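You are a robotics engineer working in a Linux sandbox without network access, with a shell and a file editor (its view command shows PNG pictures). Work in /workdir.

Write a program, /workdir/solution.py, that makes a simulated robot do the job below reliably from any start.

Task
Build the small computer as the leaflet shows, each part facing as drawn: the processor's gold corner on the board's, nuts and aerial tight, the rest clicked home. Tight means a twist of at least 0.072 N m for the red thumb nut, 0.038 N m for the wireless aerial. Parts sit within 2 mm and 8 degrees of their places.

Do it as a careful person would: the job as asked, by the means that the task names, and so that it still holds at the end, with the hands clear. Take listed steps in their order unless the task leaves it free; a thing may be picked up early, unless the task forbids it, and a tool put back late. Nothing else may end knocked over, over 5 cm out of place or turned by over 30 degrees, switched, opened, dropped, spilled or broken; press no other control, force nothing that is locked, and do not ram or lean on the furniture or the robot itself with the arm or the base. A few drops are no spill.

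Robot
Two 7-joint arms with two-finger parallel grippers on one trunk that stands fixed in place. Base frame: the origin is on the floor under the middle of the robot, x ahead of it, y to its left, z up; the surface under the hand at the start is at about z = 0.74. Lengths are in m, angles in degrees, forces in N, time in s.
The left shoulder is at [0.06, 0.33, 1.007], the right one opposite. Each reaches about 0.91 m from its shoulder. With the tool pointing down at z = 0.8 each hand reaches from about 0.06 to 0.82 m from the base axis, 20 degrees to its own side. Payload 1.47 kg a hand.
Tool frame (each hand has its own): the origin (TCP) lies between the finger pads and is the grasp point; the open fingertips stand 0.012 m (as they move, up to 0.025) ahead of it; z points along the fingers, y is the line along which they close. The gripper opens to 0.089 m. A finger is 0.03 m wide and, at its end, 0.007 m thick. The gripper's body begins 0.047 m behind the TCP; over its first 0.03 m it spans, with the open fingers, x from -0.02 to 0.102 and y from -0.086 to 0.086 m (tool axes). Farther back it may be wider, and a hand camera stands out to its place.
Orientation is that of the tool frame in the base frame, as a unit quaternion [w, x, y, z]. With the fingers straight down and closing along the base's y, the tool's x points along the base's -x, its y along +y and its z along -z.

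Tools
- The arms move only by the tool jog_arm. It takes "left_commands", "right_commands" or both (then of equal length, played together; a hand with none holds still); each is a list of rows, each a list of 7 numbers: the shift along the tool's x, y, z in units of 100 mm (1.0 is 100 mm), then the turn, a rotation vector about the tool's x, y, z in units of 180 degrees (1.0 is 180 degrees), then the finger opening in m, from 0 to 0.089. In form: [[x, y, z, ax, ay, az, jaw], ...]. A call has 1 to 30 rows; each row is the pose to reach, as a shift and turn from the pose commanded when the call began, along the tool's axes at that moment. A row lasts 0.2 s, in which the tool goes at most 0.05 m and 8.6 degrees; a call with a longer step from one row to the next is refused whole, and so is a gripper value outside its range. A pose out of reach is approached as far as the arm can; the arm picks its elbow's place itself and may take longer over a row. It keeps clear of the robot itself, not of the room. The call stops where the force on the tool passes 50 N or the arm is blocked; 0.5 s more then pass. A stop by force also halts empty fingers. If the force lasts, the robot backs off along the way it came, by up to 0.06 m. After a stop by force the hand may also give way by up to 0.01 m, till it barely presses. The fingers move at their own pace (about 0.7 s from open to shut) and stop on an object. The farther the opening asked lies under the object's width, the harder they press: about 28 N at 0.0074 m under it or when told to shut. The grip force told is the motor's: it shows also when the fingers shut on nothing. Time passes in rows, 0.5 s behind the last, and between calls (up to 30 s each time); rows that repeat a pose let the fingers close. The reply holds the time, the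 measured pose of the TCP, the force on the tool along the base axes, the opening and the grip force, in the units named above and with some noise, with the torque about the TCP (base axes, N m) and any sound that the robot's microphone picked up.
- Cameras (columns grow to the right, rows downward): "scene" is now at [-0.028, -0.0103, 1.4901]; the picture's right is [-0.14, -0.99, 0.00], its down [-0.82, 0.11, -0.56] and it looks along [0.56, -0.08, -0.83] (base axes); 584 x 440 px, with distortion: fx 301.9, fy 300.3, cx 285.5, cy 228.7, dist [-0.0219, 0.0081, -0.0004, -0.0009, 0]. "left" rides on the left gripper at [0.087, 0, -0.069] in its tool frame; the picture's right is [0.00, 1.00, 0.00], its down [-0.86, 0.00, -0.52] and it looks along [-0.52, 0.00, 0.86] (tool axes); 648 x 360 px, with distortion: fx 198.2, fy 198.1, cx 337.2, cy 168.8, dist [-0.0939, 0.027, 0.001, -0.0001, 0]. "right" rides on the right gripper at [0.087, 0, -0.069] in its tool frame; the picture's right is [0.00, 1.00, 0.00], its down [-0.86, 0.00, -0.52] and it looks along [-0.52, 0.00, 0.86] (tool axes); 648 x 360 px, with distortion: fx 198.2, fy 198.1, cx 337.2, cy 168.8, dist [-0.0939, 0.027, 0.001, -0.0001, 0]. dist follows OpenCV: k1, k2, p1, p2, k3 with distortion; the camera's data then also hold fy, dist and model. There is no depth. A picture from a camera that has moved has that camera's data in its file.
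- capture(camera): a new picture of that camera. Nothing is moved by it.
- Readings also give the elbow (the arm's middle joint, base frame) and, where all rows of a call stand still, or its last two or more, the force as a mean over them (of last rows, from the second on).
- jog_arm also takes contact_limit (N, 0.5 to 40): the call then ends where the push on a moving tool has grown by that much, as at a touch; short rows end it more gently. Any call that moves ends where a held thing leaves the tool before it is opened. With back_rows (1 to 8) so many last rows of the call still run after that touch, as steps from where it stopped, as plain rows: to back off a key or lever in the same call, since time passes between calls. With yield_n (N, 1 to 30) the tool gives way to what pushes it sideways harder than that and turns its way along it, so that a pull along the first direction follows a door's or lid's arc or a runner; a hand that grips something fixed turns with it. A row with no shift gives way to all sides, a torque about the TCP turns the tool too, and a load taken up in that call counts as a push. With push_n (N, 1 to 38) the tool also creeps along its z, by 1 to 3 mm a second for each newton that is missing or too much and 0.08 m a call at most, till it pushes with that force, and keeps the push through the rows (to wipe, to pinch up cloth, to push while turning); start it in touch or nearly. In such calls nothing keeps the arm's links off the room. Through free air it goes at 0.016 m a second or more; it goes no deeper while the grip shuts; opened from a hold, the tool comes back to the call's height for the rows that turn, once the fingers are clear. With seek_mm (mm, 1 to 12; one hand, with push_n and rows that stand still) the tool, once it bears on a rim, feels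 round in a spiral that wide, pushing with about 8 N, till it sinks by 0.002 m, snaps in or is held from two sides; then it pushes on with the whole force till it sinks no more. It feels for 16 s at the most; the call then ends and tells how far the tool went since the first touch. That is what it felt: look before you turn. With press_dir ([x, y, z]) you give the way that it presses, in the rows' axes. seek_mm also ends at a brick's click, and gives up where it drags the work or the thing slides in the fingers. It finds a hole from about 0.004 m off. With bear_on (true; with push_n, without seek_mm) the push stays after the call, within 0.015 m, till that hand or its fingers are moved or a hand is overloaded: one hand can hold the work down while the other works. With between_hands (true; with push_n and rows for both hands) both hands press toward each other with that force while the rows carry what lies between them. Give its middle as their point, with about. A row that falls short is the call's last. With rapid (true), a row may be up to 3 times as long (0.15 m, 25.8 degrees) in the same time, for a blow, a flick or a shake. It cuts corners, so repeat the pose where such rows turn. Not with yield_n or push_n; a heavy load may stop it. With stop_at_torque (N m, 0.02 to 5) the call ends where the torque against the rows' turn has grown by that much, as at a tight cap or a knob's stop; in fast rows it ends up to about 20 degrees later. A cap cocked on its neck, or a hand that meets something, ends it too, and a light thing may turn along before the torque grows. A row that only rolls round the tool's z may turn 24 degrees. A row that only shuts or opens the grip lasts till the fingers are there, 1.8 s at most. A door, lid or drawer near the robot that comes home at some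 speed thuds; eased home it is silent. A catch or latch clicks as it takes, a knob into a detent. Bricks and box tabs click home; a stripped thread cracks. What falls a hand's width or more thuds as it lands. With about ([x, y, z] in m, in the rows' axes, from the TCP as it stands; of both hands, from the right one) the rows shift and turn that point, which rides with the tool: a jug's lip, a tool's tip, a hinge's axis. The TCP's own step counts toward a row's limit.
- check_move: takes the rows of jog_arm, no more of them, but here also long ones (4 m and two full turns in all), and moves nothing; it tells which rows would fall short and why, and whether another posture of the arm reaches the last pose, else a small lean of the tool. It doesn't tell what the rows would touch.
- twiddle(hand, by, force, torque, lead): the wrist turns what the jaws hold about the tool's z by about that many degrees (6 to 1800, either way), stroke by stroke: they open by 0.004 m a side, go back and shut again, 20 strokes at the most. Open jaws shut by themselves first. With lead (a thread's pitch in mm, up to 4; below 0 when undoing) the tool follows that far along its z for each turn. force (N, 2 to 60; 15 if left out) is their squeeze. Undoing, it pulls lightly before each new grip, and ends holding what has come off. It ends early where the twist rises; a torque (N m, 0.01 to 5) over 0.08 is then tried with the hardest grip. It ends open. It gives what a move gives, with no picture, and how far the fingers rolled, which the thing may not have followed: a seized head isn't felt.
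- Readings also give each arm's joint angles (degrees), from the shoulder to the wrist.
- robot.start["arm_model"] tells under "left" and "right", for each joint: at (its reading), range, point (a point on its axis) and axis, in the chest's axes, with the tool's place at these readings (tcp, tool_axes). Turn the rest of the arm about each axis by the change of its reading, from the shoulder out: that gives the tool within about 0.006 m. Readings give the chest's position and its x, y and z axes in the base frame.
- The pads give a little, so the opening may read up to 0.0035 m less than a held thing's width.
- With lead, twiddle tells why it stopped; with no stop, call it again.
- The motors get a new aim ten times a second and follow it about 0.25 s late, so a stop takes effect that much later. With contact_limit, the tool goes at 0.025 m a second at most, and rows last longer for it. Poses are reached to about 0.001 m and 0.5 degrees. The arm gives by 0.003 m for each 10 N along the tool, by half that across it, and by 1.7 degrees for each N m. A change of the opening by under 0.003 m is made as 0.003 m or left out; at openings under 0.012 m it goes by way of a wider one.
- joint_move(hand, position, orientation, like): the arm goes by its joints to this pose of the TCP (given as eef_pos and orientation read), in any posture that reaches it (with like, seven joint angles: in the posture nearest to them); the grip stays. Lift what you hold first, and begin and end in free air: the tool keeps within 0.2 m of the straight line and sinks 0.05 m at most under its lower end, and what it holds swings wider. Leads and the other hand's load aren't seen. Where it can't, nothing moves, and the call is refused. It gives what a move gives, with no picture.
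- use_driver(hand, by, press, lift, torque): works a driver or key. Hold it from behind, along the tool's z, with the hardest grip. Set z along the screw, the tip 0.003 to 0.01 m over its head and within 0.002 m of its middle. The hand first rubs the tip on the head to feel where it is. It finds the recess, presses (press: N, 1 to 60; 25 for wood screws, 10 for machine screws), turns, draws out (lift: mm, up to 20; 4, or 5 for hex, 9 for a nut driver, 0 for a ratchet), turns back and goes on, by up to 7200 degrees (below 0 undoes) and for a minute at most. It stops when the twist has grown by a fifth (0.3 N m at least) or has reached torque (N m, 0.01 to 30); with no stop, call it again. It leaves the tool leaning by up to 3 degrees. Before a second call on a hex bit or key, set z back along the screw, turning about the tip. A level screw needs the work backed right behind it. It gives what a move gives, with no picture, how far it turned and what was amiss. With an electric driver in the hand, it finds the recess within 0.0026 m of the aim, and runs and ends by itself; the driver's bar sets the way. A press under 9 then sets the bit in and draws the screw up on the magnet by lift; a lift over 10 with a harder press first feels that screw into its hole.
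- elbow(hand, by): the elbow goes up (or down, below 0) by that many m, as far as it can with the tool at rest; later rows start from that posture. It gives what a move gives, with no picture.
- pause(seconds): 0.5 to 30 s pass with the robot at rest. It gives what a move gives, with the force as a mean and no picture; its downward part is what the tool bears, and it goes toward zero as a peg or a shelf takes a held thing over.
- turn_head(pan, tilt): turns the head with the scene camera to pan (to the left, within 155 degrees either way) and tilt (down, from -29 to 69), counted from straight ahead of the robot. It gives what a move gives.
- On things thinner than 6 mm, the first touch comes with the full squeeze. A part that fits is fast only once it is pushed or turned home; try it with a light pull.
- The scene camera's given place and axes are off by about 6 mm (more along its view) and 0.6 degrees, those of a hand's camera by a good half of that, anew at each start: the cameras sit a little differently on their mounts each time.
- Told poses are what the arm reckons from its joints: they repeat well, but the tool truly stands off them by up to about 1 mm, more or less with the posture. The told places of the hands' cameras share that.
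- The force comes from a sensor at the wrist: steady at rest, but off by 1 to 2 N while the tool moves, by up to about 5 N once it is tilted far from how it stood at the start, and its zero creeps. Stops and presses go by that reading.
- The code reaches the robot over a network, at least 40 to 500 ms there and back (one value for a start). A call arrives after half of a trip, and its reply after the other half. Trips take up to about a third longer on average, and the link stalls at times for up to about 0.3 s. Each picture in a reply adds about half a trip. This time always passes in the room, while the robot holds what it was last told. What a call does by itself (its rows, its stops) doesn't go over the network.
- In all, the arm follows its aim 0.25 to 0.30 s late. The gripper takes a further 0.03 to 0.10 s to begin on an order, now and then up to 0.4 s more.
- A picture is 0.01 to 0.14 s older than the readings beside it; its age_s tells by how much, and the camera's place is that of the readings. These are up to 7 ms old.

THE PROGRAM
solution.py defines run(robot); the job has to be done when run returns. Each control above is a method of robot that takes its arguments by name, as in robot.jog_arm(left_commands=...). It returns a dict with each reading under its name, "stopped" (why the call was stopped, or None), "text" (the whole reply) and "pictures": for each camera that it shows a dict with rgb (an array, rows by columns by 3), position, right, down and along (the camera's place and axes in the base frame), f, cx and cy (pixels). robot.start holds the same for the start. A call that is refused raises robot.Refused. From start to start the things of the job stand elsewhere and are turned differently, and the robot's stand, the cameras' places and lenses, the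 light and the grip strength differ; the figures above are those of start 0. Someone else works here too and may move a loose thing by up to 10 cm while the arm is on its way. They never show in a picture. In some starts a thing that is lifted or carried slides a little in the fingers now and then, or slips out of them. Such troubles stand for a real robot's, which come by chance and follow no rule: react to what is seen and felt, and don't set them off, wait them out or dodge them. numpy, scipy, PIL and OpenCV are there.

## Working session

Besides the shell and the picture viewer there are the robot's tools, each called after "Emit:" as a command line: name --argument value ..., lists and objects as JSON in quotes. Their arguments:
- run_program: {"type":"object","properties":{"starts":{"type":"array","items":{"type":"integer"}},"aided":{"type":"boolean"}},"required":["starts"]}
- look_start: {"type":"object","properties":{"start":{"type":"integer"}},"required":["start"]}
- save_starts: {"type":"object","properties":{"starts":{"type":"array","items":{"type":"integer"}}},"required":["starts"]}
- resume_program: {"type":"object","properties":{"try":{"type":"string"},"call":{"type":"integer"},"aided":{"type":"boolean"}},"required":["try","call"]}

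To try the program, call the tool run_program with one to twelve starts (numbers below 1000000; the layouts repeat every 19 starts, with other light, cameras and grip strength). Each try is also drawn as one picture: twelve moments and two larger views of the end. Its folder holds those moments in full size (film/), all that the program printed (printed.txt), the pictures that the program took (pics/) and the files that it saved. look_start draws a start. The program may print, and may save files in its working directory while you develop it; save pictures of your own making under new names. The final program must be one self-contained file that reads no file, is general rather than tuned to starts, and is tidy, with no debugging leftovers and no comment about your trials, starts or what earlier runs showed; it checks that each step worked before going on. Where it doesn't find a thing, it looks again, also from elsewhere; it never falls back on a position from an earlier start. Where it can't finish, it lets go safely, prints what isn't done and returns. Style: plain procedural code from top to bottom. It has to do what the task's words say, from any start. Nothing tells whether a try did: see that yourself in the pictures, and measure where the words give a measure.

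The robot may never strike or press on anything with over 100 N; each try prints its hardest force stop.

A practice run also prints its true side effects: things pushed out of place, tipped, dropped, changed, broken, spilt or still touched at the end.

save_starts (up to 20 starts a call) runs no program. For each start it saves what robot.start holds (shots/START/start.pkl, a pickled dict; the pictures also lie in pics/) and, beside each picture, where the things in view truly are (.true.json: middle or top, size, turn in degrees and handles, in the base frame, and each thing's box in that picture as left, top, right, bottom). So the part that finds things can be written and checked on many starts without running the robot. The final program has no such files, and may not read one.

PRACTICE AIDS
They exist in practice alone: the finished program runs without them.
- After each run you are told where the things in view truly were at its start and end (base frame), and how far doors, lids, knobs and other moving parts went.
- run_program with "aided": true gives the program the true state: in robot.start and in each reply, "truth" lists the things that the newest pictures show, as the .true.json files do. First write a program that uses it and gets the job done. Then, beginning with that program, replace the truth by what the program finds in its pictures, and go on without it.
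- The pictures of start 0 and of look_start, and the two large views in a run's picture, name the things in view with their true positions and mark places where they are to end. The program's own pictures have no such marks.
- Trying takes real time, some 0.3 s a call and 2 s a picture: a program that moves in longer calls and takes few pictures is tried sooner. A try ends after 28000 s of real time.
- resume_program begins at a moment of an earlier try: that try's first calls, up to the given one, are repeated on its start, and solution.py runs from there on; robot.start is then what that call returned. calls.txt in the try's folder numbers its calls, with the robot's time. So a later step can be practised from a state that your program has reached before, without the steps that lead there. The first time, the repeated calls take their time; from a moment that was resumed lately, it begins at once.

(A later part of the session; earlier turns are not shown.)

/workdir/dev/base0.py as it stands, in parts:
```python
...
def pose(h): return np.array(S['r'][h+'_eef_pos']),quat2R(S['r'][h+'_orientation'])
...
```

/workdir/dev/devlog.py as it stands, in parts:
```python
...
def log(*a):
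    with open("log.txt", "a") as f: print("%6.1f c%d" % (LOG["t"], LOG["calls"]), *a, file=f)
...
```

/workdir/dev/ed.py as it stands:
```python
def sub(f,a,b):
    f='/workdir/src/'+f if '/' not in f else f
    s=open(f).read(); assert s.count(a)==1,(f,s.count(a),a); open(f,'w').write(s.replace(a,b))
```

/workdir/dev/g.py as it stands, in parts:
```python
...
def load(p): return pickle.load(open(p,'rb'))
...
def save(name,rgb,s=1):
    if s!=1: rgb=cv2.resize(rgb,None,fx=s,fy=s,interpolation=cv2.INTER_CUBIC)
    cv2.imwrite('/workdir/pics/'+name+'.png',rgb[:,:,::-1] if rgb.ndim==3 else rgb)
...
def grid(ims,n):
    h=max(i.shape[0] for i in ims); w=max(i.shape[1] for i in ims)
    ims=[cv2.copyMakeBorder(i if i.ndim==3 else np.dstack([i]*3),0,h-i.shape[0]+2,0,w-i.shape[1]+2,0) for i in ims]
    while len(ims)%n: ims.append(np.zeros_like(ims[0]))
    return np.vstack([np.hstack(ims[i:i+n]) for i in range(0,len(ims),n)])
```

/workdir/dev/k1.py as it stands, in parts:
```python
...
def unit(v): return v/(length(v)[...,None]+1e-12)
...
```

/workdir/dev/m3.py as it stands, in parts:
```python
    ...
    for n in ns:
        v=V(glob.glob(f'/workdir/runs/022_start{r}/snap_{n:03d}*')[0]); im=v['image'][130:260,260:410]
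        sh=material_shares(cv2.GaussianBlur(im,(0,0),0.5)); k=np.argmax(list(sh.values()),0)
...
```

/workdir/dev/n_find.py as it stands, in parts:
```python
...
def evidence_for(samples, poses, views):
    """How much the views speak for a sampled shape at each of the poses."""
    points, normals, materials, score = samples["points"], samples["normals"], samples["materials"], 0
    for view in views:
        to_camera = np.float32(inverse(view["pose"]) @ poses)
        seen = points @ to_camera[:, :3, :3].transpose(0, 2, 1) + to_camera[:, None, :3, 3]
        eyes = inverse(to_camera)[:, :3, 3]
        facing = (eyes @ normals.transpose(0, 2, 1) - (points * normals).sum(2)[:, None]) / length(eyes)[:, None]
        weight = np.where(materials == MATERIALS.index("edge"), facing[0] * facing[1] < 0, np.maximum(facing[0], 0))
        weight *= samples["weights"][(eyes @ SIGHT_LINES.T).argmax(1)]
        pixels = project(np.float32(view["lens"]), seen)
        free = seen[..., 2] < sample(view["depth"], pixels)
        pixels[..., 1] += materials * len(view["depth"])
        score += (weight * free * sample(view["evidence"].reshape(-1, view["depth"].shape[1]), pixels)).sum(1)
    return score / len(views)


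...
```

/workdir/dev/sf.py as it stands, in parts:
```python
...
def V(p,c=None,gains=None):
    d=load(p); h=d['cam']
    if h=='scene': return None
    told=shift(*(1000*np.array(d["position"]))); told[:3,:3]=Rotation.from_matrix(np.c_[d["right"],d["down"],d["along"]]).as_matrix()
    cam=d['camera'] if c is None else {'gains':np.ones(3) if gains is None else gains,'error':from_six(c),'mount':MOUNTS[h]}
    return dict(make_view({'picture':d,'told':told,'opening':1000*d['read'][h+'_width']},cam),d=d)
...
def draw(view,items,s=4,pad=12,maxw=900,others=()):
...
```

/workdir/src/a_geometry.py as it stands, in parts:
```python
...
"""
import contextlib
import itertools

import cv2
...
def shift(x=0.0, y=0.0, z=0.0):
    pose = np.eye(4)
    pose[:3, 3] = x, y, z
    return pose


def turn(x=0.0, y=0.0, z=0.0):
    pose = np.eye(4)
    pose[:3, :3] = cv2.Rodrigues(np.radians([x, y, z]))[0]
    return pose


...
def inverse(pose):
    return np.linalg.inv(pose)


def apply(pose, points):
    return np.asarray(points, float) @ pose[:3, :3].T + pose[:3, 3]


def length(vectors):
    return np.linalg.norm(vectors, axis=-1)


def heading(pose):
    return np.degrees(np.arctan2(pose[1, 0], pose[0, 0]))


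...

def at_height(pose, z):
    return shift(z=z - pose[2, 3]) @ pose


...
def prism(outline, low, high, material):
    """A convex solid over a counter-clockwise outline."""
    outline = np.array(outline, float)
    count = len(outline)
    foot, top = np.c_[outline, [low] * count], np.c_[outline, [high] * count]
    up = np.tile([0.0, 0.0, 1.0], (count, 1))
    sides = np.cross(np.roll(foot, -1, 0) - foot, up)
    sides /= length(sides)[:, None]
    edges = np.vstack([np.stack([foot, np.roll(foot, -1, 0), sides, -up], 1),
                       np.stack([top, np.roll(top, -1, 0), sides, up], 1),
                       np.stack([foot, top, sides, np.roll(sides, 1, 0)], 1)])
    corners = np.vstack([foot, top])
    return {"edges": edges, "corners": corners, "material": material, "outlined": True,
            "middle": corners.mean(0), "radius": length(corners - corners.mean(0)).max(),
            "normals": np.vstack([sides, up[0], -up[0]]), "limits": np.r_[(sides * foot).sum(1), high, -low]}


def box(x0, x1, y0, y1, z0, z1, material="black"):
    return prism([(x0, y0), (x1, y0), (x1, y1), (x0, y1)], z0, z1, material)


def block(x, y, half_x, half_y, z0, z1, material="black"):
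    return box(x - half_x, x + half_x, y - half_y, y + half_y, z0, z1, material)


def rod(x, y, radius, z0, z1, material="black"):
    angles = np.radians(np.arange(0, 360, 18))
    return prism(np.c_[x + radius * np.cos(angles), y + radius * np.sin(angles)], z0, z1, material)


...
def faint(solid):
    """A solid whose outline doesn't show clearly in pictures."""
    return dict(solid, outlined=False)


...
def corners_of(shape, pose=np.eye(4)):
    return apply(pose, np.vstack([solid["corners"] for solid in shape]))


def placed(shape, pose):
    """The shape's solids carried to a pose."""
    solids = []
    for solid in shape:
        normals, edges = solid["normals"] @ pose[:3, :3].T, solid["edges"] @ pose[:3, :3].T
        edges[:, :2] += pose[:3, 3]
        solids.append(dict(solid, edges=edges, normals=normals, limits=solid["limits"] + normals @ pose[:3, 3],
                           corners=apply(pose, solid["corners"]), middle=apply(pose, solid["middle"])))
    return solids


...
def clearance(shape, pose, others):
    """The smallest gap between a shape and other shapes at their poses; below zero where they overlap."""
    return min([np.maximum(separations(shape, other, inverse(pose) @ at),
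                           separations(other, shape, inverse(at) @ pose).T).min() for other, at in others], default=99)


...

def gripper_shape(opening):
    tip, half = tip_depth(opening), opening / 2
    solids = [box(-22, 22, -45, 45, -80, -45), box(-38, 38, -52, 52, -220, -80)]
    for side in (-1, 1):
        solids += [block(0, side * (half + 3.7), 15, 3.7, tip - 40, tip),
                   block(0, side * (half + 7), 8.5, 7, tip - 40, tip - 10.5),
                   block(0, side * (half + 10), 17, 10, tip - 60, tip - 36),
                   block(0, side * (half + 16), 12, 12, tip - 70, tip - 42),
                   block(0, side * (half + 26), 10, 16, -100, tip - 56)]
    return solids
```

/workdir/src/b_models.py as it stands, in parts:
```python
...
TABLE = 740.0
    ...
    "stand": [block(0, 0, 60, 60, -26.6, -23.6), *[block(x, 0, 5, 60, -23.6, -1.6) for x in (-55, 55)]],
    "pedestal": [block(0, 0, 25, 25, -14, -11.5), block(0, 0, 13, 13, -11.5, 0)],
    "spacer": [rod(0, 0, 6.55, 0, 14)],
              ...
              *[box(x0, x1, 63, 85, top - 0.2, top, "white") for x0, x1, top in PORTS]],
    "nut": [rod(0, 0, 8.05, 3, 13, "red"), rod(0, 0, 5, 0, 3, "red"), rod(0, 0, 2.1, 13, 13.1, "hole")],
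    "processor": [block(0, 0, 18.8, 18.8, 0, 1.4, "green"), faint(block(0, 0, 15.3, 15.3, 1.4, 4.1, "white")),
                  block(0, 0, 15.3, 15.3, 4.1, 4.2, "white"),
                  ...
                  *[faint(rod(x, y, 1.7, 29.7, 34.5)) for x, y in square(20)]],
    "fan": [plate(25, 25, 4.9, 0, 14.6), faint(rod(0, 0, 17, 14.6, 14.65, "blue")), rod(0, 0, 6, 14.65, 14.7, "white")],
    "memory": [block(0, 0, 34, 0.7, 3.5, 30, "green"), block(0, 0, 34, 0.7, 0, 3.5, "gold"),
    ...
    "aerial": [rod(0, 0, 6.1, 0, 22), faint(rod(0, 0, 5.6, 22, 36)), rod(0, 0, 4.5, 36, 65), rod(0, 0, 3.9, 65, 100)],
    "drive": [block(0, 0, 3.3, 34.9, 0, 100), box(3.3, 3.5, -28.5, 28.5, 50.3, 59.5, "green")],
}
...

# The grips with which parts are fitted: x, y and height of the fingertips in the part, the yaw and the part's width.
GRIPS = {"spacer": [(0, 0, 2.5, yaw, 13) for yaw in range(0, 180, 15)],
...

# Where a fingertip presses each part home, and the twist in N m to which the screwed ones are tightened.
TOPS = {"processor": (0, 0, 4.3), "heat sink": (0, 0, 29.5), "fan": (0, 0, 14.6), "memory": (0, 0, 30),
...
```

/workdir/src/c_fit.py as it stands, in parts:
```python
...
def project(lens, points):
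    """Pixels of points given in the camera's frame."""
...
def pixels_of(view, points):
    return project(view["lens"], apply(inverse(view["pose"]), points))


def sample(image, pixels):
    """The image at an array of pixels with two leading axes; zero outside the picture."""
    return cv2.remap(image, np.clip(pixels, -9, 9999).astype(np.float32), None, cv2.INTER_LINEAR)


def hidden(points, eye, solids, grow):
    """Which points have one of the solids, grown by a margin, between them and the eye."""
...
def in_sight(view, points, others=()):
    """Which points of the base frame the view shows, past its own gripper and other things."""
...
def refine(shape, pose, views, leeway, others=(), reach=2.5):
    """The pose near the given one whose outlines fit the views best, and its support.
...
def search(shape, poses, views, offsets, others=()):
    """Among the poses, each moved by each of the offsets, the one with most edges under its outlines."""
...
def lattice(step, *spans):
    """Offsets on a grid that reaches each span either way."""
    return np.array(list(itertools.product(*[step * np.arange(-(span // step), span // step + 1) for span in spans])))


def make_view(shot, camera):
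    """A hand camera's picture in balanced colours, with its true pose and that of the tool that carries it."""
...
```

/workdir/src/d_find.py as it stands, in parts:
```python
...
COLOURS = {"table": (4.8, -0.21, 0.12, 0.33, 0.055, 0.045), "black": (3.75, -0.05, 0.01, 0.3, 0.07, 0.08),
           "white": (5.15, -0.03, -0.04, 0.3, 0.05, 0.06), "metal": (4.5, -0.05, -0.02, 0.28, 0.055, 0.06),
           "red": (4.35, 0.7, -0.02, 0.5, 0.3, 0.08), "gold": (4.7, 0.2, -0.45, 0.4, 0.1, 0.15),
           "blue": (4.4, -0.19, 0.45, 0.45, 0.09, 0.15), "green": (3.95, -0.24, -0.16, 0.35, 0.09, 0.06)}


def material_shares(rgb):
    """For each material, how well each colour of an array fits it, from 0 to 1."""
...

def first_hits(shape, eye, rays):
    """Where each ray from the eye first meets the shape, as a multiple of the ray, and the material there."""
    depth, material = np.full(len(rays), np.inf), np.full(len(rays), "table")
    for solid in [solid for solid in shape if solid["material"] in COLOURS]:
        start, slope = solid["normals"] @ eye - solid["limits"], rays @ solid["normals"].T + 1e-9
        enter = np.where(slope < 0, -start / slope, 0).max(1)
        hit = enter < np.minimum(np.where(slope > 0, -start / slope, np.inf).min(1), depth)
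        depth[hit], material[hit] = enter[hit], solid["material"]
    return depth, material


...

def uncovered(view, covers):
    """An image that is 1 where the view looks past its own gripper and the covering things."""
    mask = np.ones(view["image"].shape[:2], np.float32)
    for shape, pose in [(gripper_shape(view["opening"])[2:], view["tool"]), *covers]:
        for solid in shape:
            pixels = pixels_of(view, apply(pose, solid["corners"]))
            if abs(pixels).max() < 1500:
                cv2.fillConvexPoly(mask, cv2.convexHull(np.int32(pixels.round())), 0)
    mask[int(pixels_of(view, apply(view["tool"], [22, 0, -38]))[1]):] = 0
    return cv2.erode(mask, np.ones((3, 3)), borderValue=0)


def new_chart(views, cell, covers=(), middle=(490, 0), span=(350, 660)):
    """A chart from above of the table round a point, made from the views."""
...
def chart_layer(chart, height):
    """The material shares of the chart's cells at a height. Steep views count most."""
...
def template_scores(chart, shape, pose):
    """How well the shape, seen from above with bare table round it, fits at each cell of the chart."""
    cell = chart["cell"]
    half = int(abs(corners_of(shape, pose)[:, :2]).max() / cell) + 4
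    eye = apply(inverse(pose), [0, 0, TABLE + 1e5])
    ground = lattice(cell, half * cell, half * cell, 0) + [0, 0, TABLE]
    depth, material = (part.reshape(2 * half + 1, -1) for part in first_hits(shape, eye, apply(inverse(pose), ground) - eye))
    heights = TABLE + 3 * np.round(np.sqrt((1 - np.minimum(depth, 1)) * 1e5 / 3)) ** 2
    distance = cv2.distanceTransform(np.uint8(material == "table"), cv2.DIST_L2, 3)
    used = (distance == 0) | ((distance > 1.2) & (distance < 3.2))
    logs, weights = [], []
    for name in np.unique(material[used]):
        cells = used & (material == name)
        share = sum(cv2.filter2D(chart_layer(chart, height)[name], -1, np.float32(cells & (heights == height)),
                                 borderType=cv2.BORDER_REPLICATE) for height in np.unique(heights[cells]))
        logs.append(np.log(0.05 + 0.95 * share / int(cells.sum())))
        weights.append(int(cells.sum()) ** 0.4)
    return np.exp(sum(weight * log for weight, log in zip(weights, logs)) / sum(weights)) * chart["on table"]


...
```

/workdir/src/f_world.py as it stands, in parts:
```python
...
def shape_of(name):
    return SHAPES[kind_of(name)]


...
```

```bash
cd /workdir && cp -r src /tmp/src_old && cp -r src dev/src_v1 && python3 - <<'EOF'
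import sys; sys.path.insert(0,'dev')
from ed import sub
sub('a_geometry.py','import contextlib\nimport itertools','import contextlib\nimport functools\nimport itertools')
sub('a_geometry.py','''def heading(pose):''','''def unit(vectors):
    return vectors / (length(vectors)[..., None] + 1e-12)


def square_to(vector, axis):
    """The direction of the part of a vector that is square to a unit axis."""
    return unit(vector - axis * np.dot(vector, axis))


def tilt(pose):
    return np.degrees(np.arctan2(length(pose[:2, 2]), pose[2, 2]))


def heading(pose):''')
sub('a_geometry.py','''    sides = np.cross(np.roll(foot, -1, 0) - foot, up)
    sides /= length(sides)[:, None]
''','''    sides = unit(np.cross(np.roll(foot, -1, 0) - foot, up))
''')
sub('a_geometry.py','''def placed(shape, pose):''','''def middle_of(shape, pose=np.eye(4)):
    corners = corners_of(shape)
    return apply(pose, (corners.min(0) + corners.max(0)) / 2)


def bottom_of(shape, pose):
    return corners_of(shape, pose)[:, 2].min()


def placed(shape, pose):''')
sub('a_geometry.py','def gripper_shape(opening):','@functools.lru_cache(maxsize=64)\ndef gripper_shape(opening):')
sub('b_models.py','''rod(0, 0, 5, 0, 3, "red"), rod(0, 0, 2.1, 13, 13.1, "hole")],''','''rod(0, 0, 5, 0, 3, "red"),
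            rod(0, 0, 2.1, 13, 13.1, "hole"), rod(0, 0, 2.1, -0.1, 0, "hole")],''')
sub('b_models.py','''rod(0, 0, 6, 14.65, 14.7, "white")],''','''rod(0, 0, 6, 14.65, 14.7, "white"),
            faint(rod(0, 0, 17, -0.05, 0, "blue")), faint(block(0, 0, 17, 2, -0.1, 0)), faint(block(0, 0, 2, 17, -0.1, 0))],''')
sub('b_models.py','''box(3.3, 3.5, -28.5, 28.5, 50.3, 59.5, "green")],''','''box(3.3, 3.5, -28.5, 28.5, 50.3, 59.5, "green"),
              faint(box(3.3, 3.5, -20, 20, 64, 86, "metal"))],''')
s=open('src/b_models.py').read(); a=s.index('# The grips with which'); b=s.index('# Where a fingertip')
s=s[:a]+'''# The grips with which parts are fitted: where the fingertips are in the part, the yaws, the width and how shaky it is.
ANY_YAW = range(0, 180, 15)
GRIPS = {"spacer": [((0, 0, 2.5), ANY_YAW, 13, 0)],
         "nut": [((0, 0, 3), ANY_YAW, 16, 0)],
         "board": [((0, -52, 0.8), [0], 31.2, 0), ((0, -52, 0.8), [90], 73.4, 0)],
         "processor": [((0, 0, -1.5), [0, 90], 37.6, 0), ((0, 0, 1.5), [0, 90], 30.6, 4)],
         "heat sink": [((0, 0, 10), [0], 54, 0), ((0, 0, 15), [90], 54, 0)],
         "fan": [((0, 0, 2.5), [0, 90], 50, 0), ((0, 0, 7), [0, 90], 50, 3)],
         "memory": [((0, 0, 15.5), [0], 3.8, 0)],
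         "graphics card": [((5.6, 0, 38), [90], 12.8, 0)],
         "power module": [((0.7, 0, 17), [90], 8.6, 0)],
         "aerial": [((0, 0, 48), ANY_YAW, 9, 0)],
         "drive": [((0, 0, 66), [90], 7, 0)]}
ROUND = ("spacer", "nut", "aerial")
STURDY = ("spacer", "nut", "board", "processor", "heat sink", "fan")

# Where else a part can be pinched: a point, the axis along which the fingers close and the width.
PINCHES = {"spacer": [((0, 0, 7), 1, 13), ((0, 0, 7), 2, 14)],
           "nut": [((0, 0, 8), 1, 16), ((0, 0, 6.5), 2, 13)],
           "board": [],
           "processor": [((0, 0, 0.7), axis, 37.6) for axis in (0, 1)] + [((0, 0, 2.1), 2, 4.2)],
           "heat sink": [((0, 0, 15), 1, 54), ((0, 0, 22), 0, 53.2), ((0, 0, 14.7), 2, 29.5)],
           "fan": [((0, 0, 7.3), axis, 50) for axis in (0, 1)]
           + [((x, y, 7.3), 2, 14.6) for x, y in [(17, 0), (0, 17), (-17, 0), (0, -17)]],
           "memory": [((0, 0, 15), 0, 68)]
           + [((x, 0, z), axis, width) for x in (-23.4, 0, 23.4) for z, axis, width in [(15, 2, 30), (18, 1, 3.8)]],
           "graphics card": [((6.4, -3, 36.9), 1, 65.7), ((6.4, -3, 36.9), 2, 40), ((6.4, -29, 36.9), 2, 40),
                             ((6.4, 23, 36.9), 2, 40), ((0, -44, 35.1), 2, 54.2), ((0, -24, 31.1), 2, 62.2),
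                             ((0, 22, 31.1), 2, 62.2), ((5.6, -27, 36.9), 0, 12.8), ((5.6, -3, 25), 0, 12.8)],
           "power module": [((0, 0, 6.5), 1, 49.8), ((-2.7, 0, 30), 1, 46), ((-2.7, 0, 20), 2, 40), ((0, 0, 6.5), 0, 8.4)],
           "aerial": [((0, 0, 16), 1, 12.2), ((0, 0, 53), 1, 9), ((0, 0, 82), 1, 7.8)],
           "drive": [((0, 0, z), 1, 69.8) for z in (20, 45, 80)] + [((0, y, 25), 0, 7) for y in (-20, 20)]}

'''+s[b:]
open('src/b_models.py','w').write(s)

s=open('src/d_find.py').read(); a=s.index('def first_hits'); b=s.index('def uncovered')
s=s[:a]+'''def first_hits(solids, eye, rays):
    """Where each ray from the eye first meets one of the solids, as a multiple of the ray, and the material there."""
    depth, material = np.full(len(rays), 9999.0), np.full(len(rays), MATERIALS.index("any"))
    units = np.float32(unit(rays))
    for solid in solids:
        middle = solid["middle"] - eye
        near = np.flatnonzero(middle @ middle - (units @ np.float32(middle)) ** 2 < solid["radius"] ** 2 + 9)
        start, slope = solid["normals"] @ eye - solid["limits"], solid["normals"] @ rays[near].T + 1e-9
        reach = -start[:, None] / slope
        enter, leave = np.where(slope < 0, reach, 0).max(0), np.where(slope > 0, reach, 9999).min(0)
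        hit = enter < np.minimum(leave, depth[near])
        depth[near[hit]], material[near[hit]] = enter[hit], MATERIALS.index(solid["material"])
    return depth, material


def likeness(shape, pose, views, others=()):
    """How well the colours in the views fit the shape at this pose, from 0 to 1."""
    corners = corners_of(shape)
    aims = np.random.default_rng(0).uniform(corners.min(0), corners.max(0), (900, 3))
    colours, materials = [], []
    for view in views:
        eye = apply(inverse(pose), view["pose"][:3, 3])
        depth, material = first_hits(shape, eye, aims - eye)
        points = apply(pose, eye + (aims - eye) * np.minimum(depth, 9)[:, None])
        seen = (material < len(COLOURS)) & in_sight(view, points, others)
        colours.append(sample(view["image"], pixels_of(view, points)[None])[0][seen])
        materials.extend(material[seen])
    if len(materials) < 10:
        return 0.0
    shares = material_shares(np.vstack(colours))
    return np.average([shares[MATERIALS[material]][k] for k, material in enumerate(materials)],
                      weights=np.bincount(materials)[materials] ** -0.5)


'''+s[b:]
s=s.replace('''"green": (3.95, -0.24, -0.16, 0.35, 0.09, 0.06)}
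''','''"green": (3.95, -0.24, -0.16, 0.35, 0.09, 0.06)}
MATERIALS = [*COLOURS, "hole", "any", "edge"]
''')
a=s.index('    eye = apply(inverse(pose), [0, 0, TABLE + 1e5])'); b=s.index('        logs.append(')
s=s[:a]+'''    eye = apply(inverse(pose), [0, 0, TABLE + 3000])
    rays = apply(inverse(pose), lattice(cell, half * cell, half * cell, 0) + [0, 0, TABLE]) - eye
    depth, material = (part.reshape(2 * half + 1, -1) for part in first_hits(shape, eye, rays))
    heights = TABLE + 3 * np.round(np.sqrt((1 - np.minimum(depth, 1)) * 1000)) ** 2
    material[depth > 2] = MATERIALS.index("table")
    distance = cv2.distanceTransform(np.uint8(depth > 2), cv2.DIST_L2, 3)
    used = ((distance == 0) | ((distance > 1.2) & (distance < 3.2))) & (material < len(COLOURS))
    logs, weights = [], []
    for k in np.unique(material[used]):
        cells = used & (material == k)
        share = sum(cv2.filter2D(chart_layer(chart, height)[MATERIALS[k]], -1, np.float32(cells & (heights == height)),
                                 borderType=cv2.BORDER_REPLICATE) for height in np.unique(heights[cells]))
'''+s[b:]
s+='''

def table_in(chart):
    """The table top as a solid, a little smaller than the chart shows it."""
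    middle, sides, angle = cv2.minAreaRect(np.float32(chart["cells"][chart["on table"] > 0]))
    corners = cv2.boxPoints((middle, (sides[0] - 10, sides[1] - 10), angle))
    return prism(cv2.convexHull(corners)[:, 0], TABLE - 20, TABLE, "table")


# ---------------------------------------------------------------- finding a part that may lie in any way

QUARTER_TURNS = np.array([turn(*vector) for vector in Rotation.create_group("O").as_rotvec(degrees=True)])
SIGHT_LINES = unit(np.array([line for line in lattice(1, 2, 2, 2) + [0.05, 0.03, 0.04] if abs(line).max() > 1.5]))


def skin_of(shape, count):
    """Points spread over a shape's surface, their normals, materials and weights. Small patches get extra points."""
    corners = corners_of(shape)
    points = np.random.default_rng(0).uniform(corners.min(0) - 0.5, corners.max(0) + 0.5, (60000, 3))
    gaps = np.array([(solid["normals"] @ points.T - solid["limits"][:, None]).max(0) for solid in shape])
    skin = np.flatnonzero(abs(gaps.min(0) - 0.25) < 0.25)[:3000]
    solids = [shape[k] for k in gaps.argmin(0)[skin]]
    normals = np.array([solid["normals"][(solid["normals"] @ point - solid["limits"]).argmax()]
                        for solid, point in zip(solids, points[skin])])
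    points = points[skin] - gaps.min(0)[skin, None] * normals
    materials = np.array([MATERIALS.index(solid["material"]) for solid in solids])
    share = np.bincount(materials)[materials]
    keep = np.argsort(np.arange(len(skin)) * np.sqrt(share))[:count]
    return points[keep], normals[keep], materials[keep], 4 * share[keep] ** 0.35 / (share[keep] ** 0.35).sum()


def samples_of(shape, count):
    """Points on a shape's surface and edges, with the weight of each as seen along each sight line."""
    points, normals, materials, weights = skin_of(shape, count)
    edges = np.vstack([solid["edges"] for solid in shape if solid["outlined"]])
    ends = np.r_[0, np.cumsum(length(edges[:, 1] - edges[:, 0]) * length(edges[:, 2] - edges[:, 3]) ** 0.5)]
    along, edge = np.modf(np.interp((np.arange(count) + 0.5) / count * ends[-1], ends, np.arange(len(ends))))
    edges = edges[edge.astype(int)]
    sharp = length(edges[:, 2] - edges[:, 3]) ** 0.5
    points = np.vstack([points, edges[:, 0] + along[:, None] * (edges[:, 1] - edges[:, 0])])
    weights = np.r_[weights, 2.8 / sharp / sharp.sum()]
    return {"points": np.float32(points), "materials": np.r_[materials, [MATERIALS.index("edge")] * count],
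            "normals": np.float32([np.vstack([normals, edges[:, 2]]), np.vstack([normals, edges[:, 3]])]),
            "weights": np.float32([weights * ~hidden(points, 150 * line, shape, -0.05) for line in SIGHT_LINES])}


def rays_of(view):
    """For each pixel, the step in the base frame that goes one unit deeper into the picture."""
    fx, fy, cx, cy = view["lens"][:4]
    pixels = np.float32(np.indices(view["image"].shape[:2])[::-1].reshape(2, -1).T)
    level = cv2.undistortPoints(pixels[:, None].copy(), np.array([[fx, 0, cx], [0, fy, cy], [0, 0, 1]]), view["lens"][4:])
    return np.c_[level[:, 0], np.ones(len(level))] @ view["pose"][:3, :3].T


def with_evidence(view, known):
    """The view with the depth of the known solids, and with how much each pixel speaks for each material before them."""
    size, patch = view["image"].shape[:2], np.ones((5, 5))
    depth, expected = (part.reshape(size) for part in first_hits(known, view["pose"][:3, 3], rays_of(view)))
    shares, blurred = (material_shares(cv2.GaussianBlur(view["image"], (0, 0), blur)) for blur in (0.5, 1.5))
    shares.update(metal=np.maximum(blurred["metal"], blurred["white"]), hole=shares["black"],
                  white=np.maximum(shares["white"], 0.8 * shares["metal"]), any=np.ones(size, np.float32))
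    usual = np.max([share * cv2.dilate(np.uint8(expected == k), patch) for k, share in enumerate(shares.values())], 0)
    shares = np.maximum(list(shares.values()), 0.5 * shares["black"])
    evidence = shares * (1.05 - usual) - (1 - shares) * (0.3 + 0.7 * usual)
    evidence[-1] *= 0.3
    slope = 100 * np.hypot(*map(length, view["slopes"])) / (cv2.blur(view["image"].mean(2), (3, 3)) + 20)
    slope = slope / (slope + 15)
    ridge = 4 * (slope - cv2.GaussianBlur(slope, (0, 0), 3))
    busy = (cv2.morphologyEx(np.uint8(expected), cv2.MORPH_GRADIENT, patch) > 0) | (expected == MATERIALS.index("any"))
    ridge *= 1 - 0.8 * busy * cv2.erode(usual, patch)
    return dict(view, evidence=np.float32(np.r_[evidence, [ridge]] * uncovered(view, ())),
                depth=cv2.dilate(np.float32(depth), np.ones((3, 3))) + 2)


def evidence_for(samples, poses, views):
    """How much the views speak for a sampled shape at each of the poses."""
    points, normals, materials, score = samples["points"], samples["normals"], samples["materials"], 0
    for view in views:
        to_camera = np.float32(inverse(view["pose"]) @ poses)
        seen = points @ to_camera[:, :3, :3].transpose(0, 2, 1) + to_camera[:, None, :3, 3]
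        eyes = inverse(to_camera)[:, :3, 3]
        facing = (eyes @ normals.transpose(0, 2, 1) - (points * normals).sum(2)[:, None]) / length(eyes)[:, None]
        weight = np.where(materials == MATERIALS.index("edge"), facing[0] * facing[1] < 0, np.maximum(facing[0], 0))
        weight *= samples["weights"][(eyes @ SIGHT_LINES.T).argmax(1)]
        pixels = project(np.float32(view["lens"]), seen)
        free = seen[..., 2] < sample(view["depth"], pixels)
        pixels[..., 1] += materials * len(view["depth"])
        score += (weight * free * sample(np.vstack(view["evidence"]), pixels)).sum(1)
    return score / len(views)


def random_poses(rng, count, spread, angle):
    poses = np.tile(np.eye(4), (count, 1, 1))
    poses[:, :3, 3] = rng.normal(0, spread, (count, 3))
    poses[:, :3, :3] = Rotation.from_rotvec(rng.normal(0, angle, (count, 3)), degrees=True).as_matrix()
    return poses


def climb(samples, poses, views, counts, rng):
    """Moves the best of the poses by ever smaller random steps to where the views speak more for them."""
    size, scores = length(samples["points"]).mean(), evidence_for(samples, poses, views)
    for count, wander in zip(counts, np.geomspace(1, 0.15, len(counts))):
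        steps = np.r_[[np.eye(4)], random_poses(rng, 7, size * wander / 5, 0),
                      random_poses(rng, 8, size * wander / 12, 18 * wander)]
        trials = poses[np.argsort(-scores)[:int(count)], None] @ steps
        scores = evidence_for(samples, trials.reshape(-1, 4, 4), views).reshape(len(trials), -1)
        poses, scores = trials[np.arange(len(trials)), scores.argmax(1)], scores.max(1)
    return poses[np.argsort(-scores)]


def hunt(shape, views, spots, others, rng):
    """The pose near one of the spots in which a centred shape best accounts for the views' evidence, and its merit."""
    coarse, fine, votes = samples_of(shape, 100), samples_of(shape, 400), 0
    for view in views:
        seen = apply(inverse(view["pose"]), spots[:len(spots) // 100 * 100]).reshape(-1, 100, 3)
        pixels = project(view["lens"], seen)
        likely = cv2.blur(view["evidence"][np.unique(coarse["materials"])[:-1]].max(0), (3, 3))
        votes += (sample(likely, pixels) * (seen[..., 2] < sample(view["depth"], pixels))).ravel()
    spots = spots[np.argsort(-votes)[:len(spots) // 100]]
    poses = random_poses(rng, 8000, 0, 999)
    poses[::2] = [turn(z=yaw) for yaw in rng.uniform(0, 360, 4000)]
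    poses[::4] = poses[::4] @ rng.choice(QUARTER_TURNS, 2000)
    poses[:, :3, 3] = rng.normal(spots[(rng.random(8000) ** 3 * len(spots)).astype(int)], length(coarse["points"]).mean() / 3)
    poses = climb(coarse, poses, views, np.geomspace(400, 30, 16), rng)
    poses = climb(fine, poses, views, np.geomspace(30, 4, 8), rng)
    poses = climb(fine, np.r_[poses[0] @ QUARTER_TURNS, poses[1:]], views, np.geomspace(27, 6, 14), rng)
    near = [thing for thing in others if clearance(shape[:1], poses[0], [thing]) < 60]
    fits = [refine(shape, pose, views, [3, 3, 3, 10, 10, 10], near, 2) for pose in [*poses, poses[0] @ turn(x=180)]]
    merits = [edges for _, edges in fits] + evidence_for(fine, np.array([pose for pose, _ in fits]), views)
    log("hunt", np.array([edges for _, edges in fits]), merits, [round(tilt(pose)) for pose, _ in fits])  # DEV
    return fits[merits.argmax()][0], merits.max()
'''
s=s.replace('sample(np.vstack(view["evidence"]), pixels)','sample(view["evidence"].reshape(-1, view["depth"].shape[1]), pixels)')
open('src/d_find.py','w').write(s)
EOF
cd dev && cat > m2.py <<'EOF'
from sf import *
import sf,sys,itertools,re
LAST=[]
sf.log=lambda *a:LAST.append(a)
def table_of(R):
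    vs=[V(f) for f in sorted(glob.glob(R+'snap_*'))[:8]]; cam={}
    for f in sorted(glob.glob(R+'snap_*'))[::-1]:
        d=load(f); cam.setdefault(d['cam'],d['camera'])
        if len(cam)==2: break
    return table_in(new_chart([make_view(v,cam[v['d']['cam']]) for v in vs],6))
def locate(name,vs,poses,tab,place,span):
    others=[(shape_of(n),p) for n,p in poses.items()]
    known=[tab]+[dict(s,material='any') if n=='leaflet' else s for n,p in poses.items() for s in placed(shape_of(n),p)]
    rng=np.random.default_rng(0); vs=[with_evidence(v,known) for v in vs]; mid=shift(*-middle_of(shape_of(name)))
    spots=rng.uniform([-span,-span,0],[span,span,100],(200000,3))+[*place[:2],TABLE]
    p,m=hunt(placed(shape_of(name),mid),vs,spots,others,rng); return p@mid,m,others
for r in sys.argv[1].split(','):
    R=f'/workdir/runs/022_start{r}/'; tab=table_of(R); fs=sorted(glob.glob(R+'snap_*')); ped=load(fs[19])['poses']['processor']
    print(r,tab['corners'][:4,:2].round().tolist())
    truth={}; name=None
    for l in open(R+'log.txt'):
        if 'DROPPED' in l: name=l.split('DROPPED ')[1].split(' [')[0]
        if 'TRUE {' in l: truth[name]=eval(l.split('TRUE ')[1])
    cache=f'/tmp/found{r}.pkl'; found=pickle.load(open(cache,'rb')) if os.path.exists(cache) else {}; order=[]; ims=[]; out=[]
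    for k,g in itertools.groupby(fs,lambda f:f.split('snap_')[1][4:-4]):
        if not k.startswith(('wide','close')): continue
        mode,name=k.split('_',1); name=name.replace('_',' '); order.append(name); tr=truth.get(name)
        if len(sys.argv)>2 and not re.search(sys.argv[2],k) or (mode=='wide' and tr and len(sys.argv)<3): continue
        vs=[V(f) for f in g]; poses={**vs[0]['d']['poses'],'pedestal':ped,**{n:p for n,p in found.items() if n in order and n!=name}}
        p,s,others=locate(name,vs,poses,tab,vs[0]['tool'][:3,3],200 if mode=='wide' else 90); e=LAST[-1][1][LAST[-1][2].argmax()]
        if s>0.7: found[name]=p
        neg=locate(name,vs,{**poses,name:p},tab,vs[0]['tool'][:3,3],90)[1]; ne=LAST[-1][1][LAST[-1][2].argmax()]
        out.append('%s %s %.2f(e%.2f) neg %.2f(e%.2f) '%(mode[0],name[:5],s,e,neg,ne)+(('err %.1f t%.0f/%d'%(length(middle_of(shape_of(name),p)-1000*np.array(tr['centre'])),tilt(p),tr['tilt'])) if tr else 't%.0f'%tilt(p)))
        im=draw(vs[1],[(shape_of(name),p)],s=6,maxw=200,others=others); cv2.putText(im,name[:7],(2,12),0,0.45,(255,255,0)); ims.append(im)
    print('; '.join(out),flush=True); pickle.dump(found,open(cache,'wb')); save('f'+r,grid(ims,7))
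EOF
export OMP_NUM_THREADS=1; (python3 m2.py 9,10,12 > /tmp/o1.txt 2>&1 &) ; python3 m2.py 13,11,14 > /tmp/o2.txt 2>&1; sleep 20; cat /tmp/o1.txt /tmp/o2.txt
```

```text
9 [[189.0, -655.0], [833.0, -655.0], [833.0, 655.0], [189.0, 655.0]]
c space 2.45(e0.94) neg 0.52(e0.27) err 0.5 t89/90; c nut 1 2.01(e0.73) neg 0.74(e0.39) err 0.7 t89/90; c nut 2 2.28(e0.97) neg 0.88(e0.62) err 0.5 t1/0; c nut 3 2.19(e0.84) neg 0.31(e0.24) err 1.8 t3/0; c nut 4 2.27(e0.94) neg 0.98(e0.71) err 0.2 t1/0; c proce 2.31(e0.78) neg 0.70(e0.60) err 1.3 t6/7; c heat  1.52(e0.70) neg 0.27(e0.23) err 2.0 t0/0; c fan 2.80(e0.97) neg 0.23(e0.11) err 1.6 t0/0; c memor 0.98(e0.58) neg 0.44(e0.25) err 2.0 t9/7; c memor 2.28(e0.87) neg 0.10(e0.00) err 2.0 t95/95; c graph 1.80(e0.69) neg 0.27(e0.18) err 1.3 t72/73; c power 1.39(e0.83) neg 0.85(e0.72) err 1.8 t18/17; w aeria 1.80(e0.74) neg 0.47(e0.28) t1; c drive 1.12(e0.30) neg 0.41(e0.20) err 13.0 t84/96
10 [[291.0, -655.0], [833.0, -655.0], [833.0, 655.0], [291.0, 655.0]]
c space 2.05(e0.93) neg 1.12(e0.39) err 0.7 t2/0; c nut 1 2.25(e0.99) neg 1.06(e0.78) err 1.1 t1/0; w nut 2 1.77(e0.61) neg 0.77(e0.49) t113; w nut 3 1.69(e0.49) neg 0.89(e0.84) t122; w nut 4 1.81(e0.59) neg 0.92(e0.60) t114; w proce 2.64(e0.91) neg 0.89(e0.78) t171; w heat  1.76(e0.69) neg 0.28(e0.20) t1; w fan 1.43(e0.65) neg 0.40(e0.17) t1; w memor 0.86(e0.56) neg 0.35(e0.33) t3; w memor 0.77(e0.57) neg 0.47(e0.41) t11; w graph 0.48(e0.11) neg 0.96(e0.52) t74; w power 1.03(e0.16) neg 1.13(e0.71) t119; w aeria 1.56(e0.68) neg 0.87(e0.48) t0; w drive 1.92(e0.66) neg 0.44(e0.30) t53
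12 [[243.0, -655.0], [833.0, -655.0], [833.0, 655.0], [243.0, 655.0]]
c space 2.59(e0.97) neg 0.90(e0.14) err 0.1 t1/0; c nut 1 2.39(e0.99) neg 0.33(e0.00) err 1.1 t1/0; c nut 2 1.80(e0.66) neg 0.51(e0.18) err 0.9 t43/46; c nut 3 2.38(e0.99) neg 0.72(e0.50) err 0.9 t0/0; c proce 2.83(e0.86) neg 0.68(e0.61) err 0.5 t1/0; c heat  1.72(e0.79) neg 0.46(e0.35) err 1.7 t20/20; c fan 1.64(e0.59) neg 0.92(e0.71) err 0.7 t55/126; c memor 0.29(e0.13) neg 0.27(e0.18) err 94.2 t104/0; c memor 1.23(e0.65) neg 0.42(e0.18) err 0.5 t8/7; c graph 2.09(e0.81) neg 0.27(e0.19) err 0.6 t90/90; c power 1.61(e0.82) neg 0.64(e0.36) err 0.3 t0/0; w aeria 1.90(e0.78) neg 0.76(e0.10) t0; w drive 1.24(e0.44) neg 0.29(e0.19) t89
13 [[291.0, -655.0], [833.0, -655.0], [833.0, 655.0], [291.0, 655.0]]
c space 2.89(e0.98) neg 0.66(e0.59) err 0.2 t90/90; c nut 1 2.16(e0.91) neg 0.84(e0.50) err 0.5 t47/47; c nut 2 1.79(e0.76) neg 0.70(e0.57) err 2.7 t4/173; c nut 3 1.99(e0.83) neg 0.81(e0.57) err 2.6 t1/180; c nut 4 2.39(e0.99) neg 1.02(e0.75) err 0.7 t1/0; c proce 2.40(e0.80) neg 0.43(e0.35) err 0.3 t11/11; c heat  1.44(e0.77) neg 0.91(e0.77) err 1.6 t3/3; c fan 1.88(e0.68) neg 0.34(e0.16) err 0.5 t3/3; c memor 0.90(e0.50) neg 0.44(e0.28) err 0.6 t10/10; c memor 2.03(e0.92) neg 0.51(e0.35) err 0.2 t63/62; c power 1.58(e0.83) neg 1.29(e0.73) err 1.1 t7/7; w aeria 1.98(e0.67) neg 0.72(e0.30) t92; w drive 1.77(e0.47) neg 1.05(e0.73) t79
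11 [[189.0, -655.0], [833.0, -655.0], [833.0, 655.0], [189.0, 655.0]]
c space 2.26(e0.98) neg 0.52(e0.34) err 0.9 t94/90; c nut 1 2.35(e0.99) neg 0.50(e0.34) err 0.9 t1/0; w nut 2 1.98(e0.64) neg 0.96(e0.66) t117; w nut 3 1.81(e0.56) neg 0.60(e0.51) t115; w proce 2.50(e0.68) neg 0.73(e0.70) t2; w heat  1.83(e0.81) neg 0.51(e0.44) t24; w fan 2.71(e0.97) neg 1.03(e0.89) t0; w memor 1.14(e0.75) neg 0.67(e0.60) t4; w memor 2.06(e0.81) neg 0.36(e0.29) t95; w graph 1.20(e0.57) neg 0.28(e0.16) t6; w power 2.93(e0.90) neg 0.39(e0.04) t78; w aeria 2.63(e0.78) neg 0.56(e0.14) t91; w drive 1.14(e0.65) neg 0.87(e0.74) t0
14 [[243.0, -655.0], [833.0, -655.0], [833.0, 655.0], [243.0, 655.0]]
c space 2.53(e0.95) neg 0.48(e0.12) err 0.5 t1/0; c nut 1 2.28(e0.98) neg 0.81(e0.62) err 0.8 t1/0; c nut 2 2.31(e0.99) neg 0.79(e0.54) err 0.4 t1/0; c nut 3 1.66(e0.69) neg 0.40(e0.33) err 0.6 t95/96; c nut 4 2.24(e0.95) neg 0.25(e0.00) err 0.5 t1/0; c proce 2.30(e0.72) neg 0.32(e0.17) err 0.3 t13/13; c heat  1.48(e0.72) neg 0.53(e0.42) err 1.6 t11/11; c fan 0.67(e0.17) neg 1.06(e0.56) err 28.3 t12/53; c memor 1.98(e0.92) neg 0.55(e0.23) err 0.1 t90/89; c memor 1.17(e0.76) neg 0.31(e0.25) err 0.7 t8/3; c graph 1.84(e0.76) neg 0.25(e0.14) err 1.1 t90/90; c power 0.83(e0.21) neg 0.61(e0.25) err 68.9 t43/26; w aeria 0.73(e0.09) neg 1.45(e0.65) t82; w drive 0.93(e0.51) neg 0.35(e0.28) t14
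```

```bash
cd /workdir && python3 - <<'EOF'
import sys; sys.path.insert(0,'dev')
from ed import sub
sub('d_find.py','''    fits = [refine(shape, pose, views, [3, 3, 3, 10, 10, 10], near, 2) for pose in [*poses, poses[0] @ turn(x=180)]]
    merits = [edges for _, edges in fits] + evidence_for(fine, np.array([pose for pose, _ in fits]), views)
    log("hunt", np.array([edges for _, edges in fits]), merits, [round(tilt(pose)) for pose, _ in fits])  # DEV
    return fits[merits.argmax()][0], merits.max()
''','''
    def judged(pose):
        pose, edges = refine(shape, pose, views, [3, 3, 3, 10, 10, 10], near, 2)
        sunk = sunk_share(apply(pose, fine["points"]), near)
        log("  cand", pose[:3, 3], "t%.0f h%.0f e%.2f c%.2f l%.2f s%.2f" % (tilt(pose), heading(pose), edges, evidence_for(fine, pose[None], views)[0], likeness(shape, pose, views, near), sunk))  # DEV
        return edges + evidence_for(fine, pose[None], views)[0] + likeness(shape, pose, views, near) - 3 * sunk, pose
    best = max(map(judged, poses), key=first)
    return max(best, *[judged(best[1] @ turn(*half)) for half in 180 * np.eye(3)], key=first)
''')
sub('d_find.py','''def hunt(shape''','''def sunk_share(points, others):
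    """The share of the points that lie well inside the table or other things."""
    sunk = points[:, 2] < TABLE - 1.5
    for shape, pose in others:
        inside = apply(inverse(pose), points)
        for solid in shape:
            sunk |= (inside @ solid["normals"].T - solid["limits"]).max(1) < -0.5
    return sunk.mean()


def hunt(shape''')
sub('d_find.py','''best accounts for the views' evidence, and its merit."""''','''best accounts for the views' evidence, as (merit, pose)."""''')
sub('a_geometry.py','''def at_height(''','''def first(items):
    return items[0]


def at_height(''')
sub('dev/m2.py','p,m=hunt','m,p=hunt')
sub('dev/m2.py','''; e=LAST[-1][1][LAST[-1][2].argmax()]''','''; e=desc(name,p)
        if len(sys.argv)>3: [print(*a) for a in LAST[-9:]]''')
sub('dev/m2.py','''neg=locate(name,vs,{**poses,name:p},tab,vs[0]['tool'][:3,3],90)[1]; ne=LAST[-1][1][LAST[-1][2].argmax()]''','''q,neg,_=locate(name,vs,{**poses,name:p},tab,vs[0]['tool'][:3,3],90); ne=desc(name,q)''')
sub('dev/m2.py','%.2f(e%.2f) neg %.2f(e%.2f)','%.2f(%s) neg %.2f(%s)')
sub('dev/m2.py','def table_of','''def desc(name,p): return min(LAST[-9:],key=lambda a:length(a[1]-middle_of(shape_of(name),p)))[2].split(' ',2)[2].replace('0.','.')
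def table_of''')
EOF
grep -n "first" src/c_fit.py src/e_motion.py | head; cd dev; export OMP_NUM_THREADS=1; (python3 m2.py 12 'close_(fan|memory_1)' v > /tmp/o1.txt 2>&1 &) ; python3 m2.py 13 'close_(nut_[23]|memory_1)' v;  cat /tmp/o1.txt; ls ../runs/022_start12 | grep close_memory_1;  ls ../runs/022_start14 | grep -E "close_(fan|power)"
```

```text
src/c_fit.py:118:    first = errors(values)
src/c_fit.py:119:    slope = np.stack([(errors(values + 0.01 * step) - first) / 0.01 for step in np.eye(len(values))], 1)
src/c_fit.py:122:        firm = weight / (1 + ((first + slope @ change) / scale) ** 2)
src/c_fit.py:123:        change = -np.linalg.solve((slope.T * firm) @ slope + np.diag(pull), (slope.T * firm) @ first + pull * values)
src/e_motion.py:51:    first, last = (np.r_[pose[:3, 3], wrist_angles(hand, pose)] for pose in (start, goal))
src/e_motion.py:52:    way = last - first
src/e_motion.py:55:    return [pointing(at[:3], at[3], at[4:]) for at in first + np.outer(shares, way)]
src/e_motion.py:80:    for first in range(0, len(path), 22):
src/e_motion.py:81:        part, before = path[first:first + 22], hand["pose"]
13 [[291.0, -655.0], [833.0, -655.0], [833.0, 655.0], [291.0, 655.0]]
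  cand [496.48  55.76 771.41] t4 h-33 e0.77 c1.01 l0.93 s0.03
  cand [496.49  55.73 771.4 ] t4 h-36 e0.76 c1.03 l0.93 s0.03
  cand [496.54  55.71 771.38] t5 h-21 e0.77 c1.00 l0.93 s0.04
  cand [496.53  55.7  771.39] t5 h-20 e0.77 c1.00 l0.93 s0.04
  cand [496.51  55.72 771.39] t5 h-127 e0.76 c1.02 l0.94 s0.03
  cand [496.52  55.74 771.42] t5 h56 e0.77 c1.02 l0.93 s0.04
  cand [496.22  55.83 774.52] t174 h-36 e0.64 c0.97 l0.96 s0.03
  cand [496.23  55.83 774.52] t174 h144 e0.64 c0.97 l0.97 s0.03
  cand [496.43  55.69 771.4 ] t4 h144 e0.75 c1.02 l0.93 s0.03
  cand [493.18 202.32 743.44] t1 h-110 e0.82 c1.16 l0.95 s0.20
  cand [493.18 202.32 743.44] t1 h-110 e0.82 c1.16 l0.95 s0.20
  cand [493.16 202.32 743.43] t2 h-117 e0.82 c1.13 l0.95 s0.20
  cand [493.19 202.33 743.43] t1 h-111 e0.83 c1.16 l0.95 s0.20
  cand [493.17 202.34 743.44] t1 h162 e0.81 c1.15 l0.95 s0.21
  cand [493.18 202.32 743.44] t1 h-20 e0.82 c1.15 l0.95 s0.20
  cand [493.19 202.37 746.58] t179 h-111 e0.72 c1.16 l0.98 s0.00
  cand [493.19 202.37 746.58] t179 h69 e0.71 c1.15 l0.98 s0.00
  cand [493.19 202.33 743.43] t1 h69 e0.83 c1.15 l0.95 s0.21
  cand [504.99 -21.32 792.05] t10 h29 e0.48 c0.40 l0.52 s0.04
  cand [504.99 -21.31 792.05] t10 h29 e0.48 c0.40 l0.52 s0.04
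  cand [504.99 -21.31 792.05] t10 h29 e0.48 c0.40 l0.52 s0.04
  cand [504.94 -20.78 790.43] t10 h28 e0.50 c0.40 l0.50 s0.08
  cand [503.87 -21.48 797.73] t169 h-152 e0.26 c0.30 l0.48 s0.00
  cand [504.22 -20.04 792.32] t12 h-152 e0.33 c0.30 l0.45 s0.00
  cand [504.69 -20.86 792.08] t171 h28 e0.21 c0.13 l0.36 s0.03
  cand [504.19 -20.17 793.73] t166 h-153 e0.23 c0.24 l0.40 s0.00
  cand [504.24 -20.09 792.31] t12 h-152 e0.33 c0.30 l0.45 s0.00
c nut 2 2.62(e.76 c1.03 l.93 s.03) neg 0.86(e.57 c.13 l.99 s.28) err 2.7 t4/173; c nut 3 2.86(e.72 c1.16 l.98 s.00) neg 0.23(e.65 c.30 l.00 s.24) err 0.7 t179/180; c memor 1.29(e.48 c.40 l.52 s.04) neg 0.87(e.29 c.16 l.51 s.03) err 1.1 t10/10
12 [[243.0, -655.0], [833.0, -655.0], [833.0, 655.0], [243.0, 655.0]]
  cand [480.47  11.8  794.55] t55 h98 e0.59 c1.04 l0.67 s0.00
  cand [480.47  11.8  794.55] t55 h98 e0.59 c1.04 l0.67 s0.00
  cand [480.47  11.8  794.55] t55 h98 e0.59 c1.04 l0.67 s0.00
  cand [480.47  11.8  794.54] t55 h7 e0.59 c1.00 l0.67 s0.00
  cand [480.47  11.8  794.54] t55 h-173 e0.59 c0.99 l0.67 s0.00
  cand [480.47  11.81 794.55] t125 h7 e0.66 c0.97 l0.81 s0.00
  cand [480.5   11.81 794.53] t55 h7 e0.59 c1.00 l0.67 s0.00
  cand [480.5   11.81 794.53] t55 h-173 e0.59 c0.99 l0.67 s0.00
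  cand [480.49  11.81 794.54] t125 h-173 e0.66 c0.96 l0.79 s0.00
  cand [477.89 -18.54 777.03] t90 h22 e0.06 c0.16 l0.48 s0.18
  cand [471.14 -19.3  773.24] t88 h21 e0.09 c0.16 l0.52 s0.15
  cand [470.53 -18.95 775.38] t91 h15 e0.13 c0.16 l0.47 s0.18
  cand [473.03 -19.75 770.85] t95 h13 e0.14 c0.16 l0.52 s0.20
  cand [473.3  -19.22 770.3 ] t86 h12 e0.11 c0.15 l0.49 s0.15
  cand [471.56 -20.91 770.06] t81 h26 e0.05 c0.15 l0.50 s0.12
  cand [470.53 -21.6  770.18] t98 h28 e0.05 c0.01 l0.19 s0.16
  cand [471.58 -20.89 769.96] t99 h-154 e0.02 c0.06 l0.30 s0.18
  cand [471.84 -20.86 769.13] t82 h-154 e0.03 c0.05 l0.20 s0.13
c fan 2.44(e.66 c.97 l.81 s.00) neg 0.91(e.74 c.13 l.66 s.21) err 0.8 t125/126; c memor 0.35(e.05 c.15 l.50 s.12) neg 0.85(e.68 c.06 l.70 s.20) err 87.1 t81/0
snap_112_close_memory_1.pkl
snap_113_close_memory_1.pkl
snap_114_close_memory_1.pkl
snap_115_close_memory_1.pkl
snap_114_close_fan.pkl
snap_115_close_fan.pkl
snap_116_close_fan.pkl
snap_117_close_fan.pkl
snap_152_close_power_module.pkl
snap_153_close_power_module.pkl
snap_154_close_power_module.pkl
snap_155_close_power_module.pkl
```

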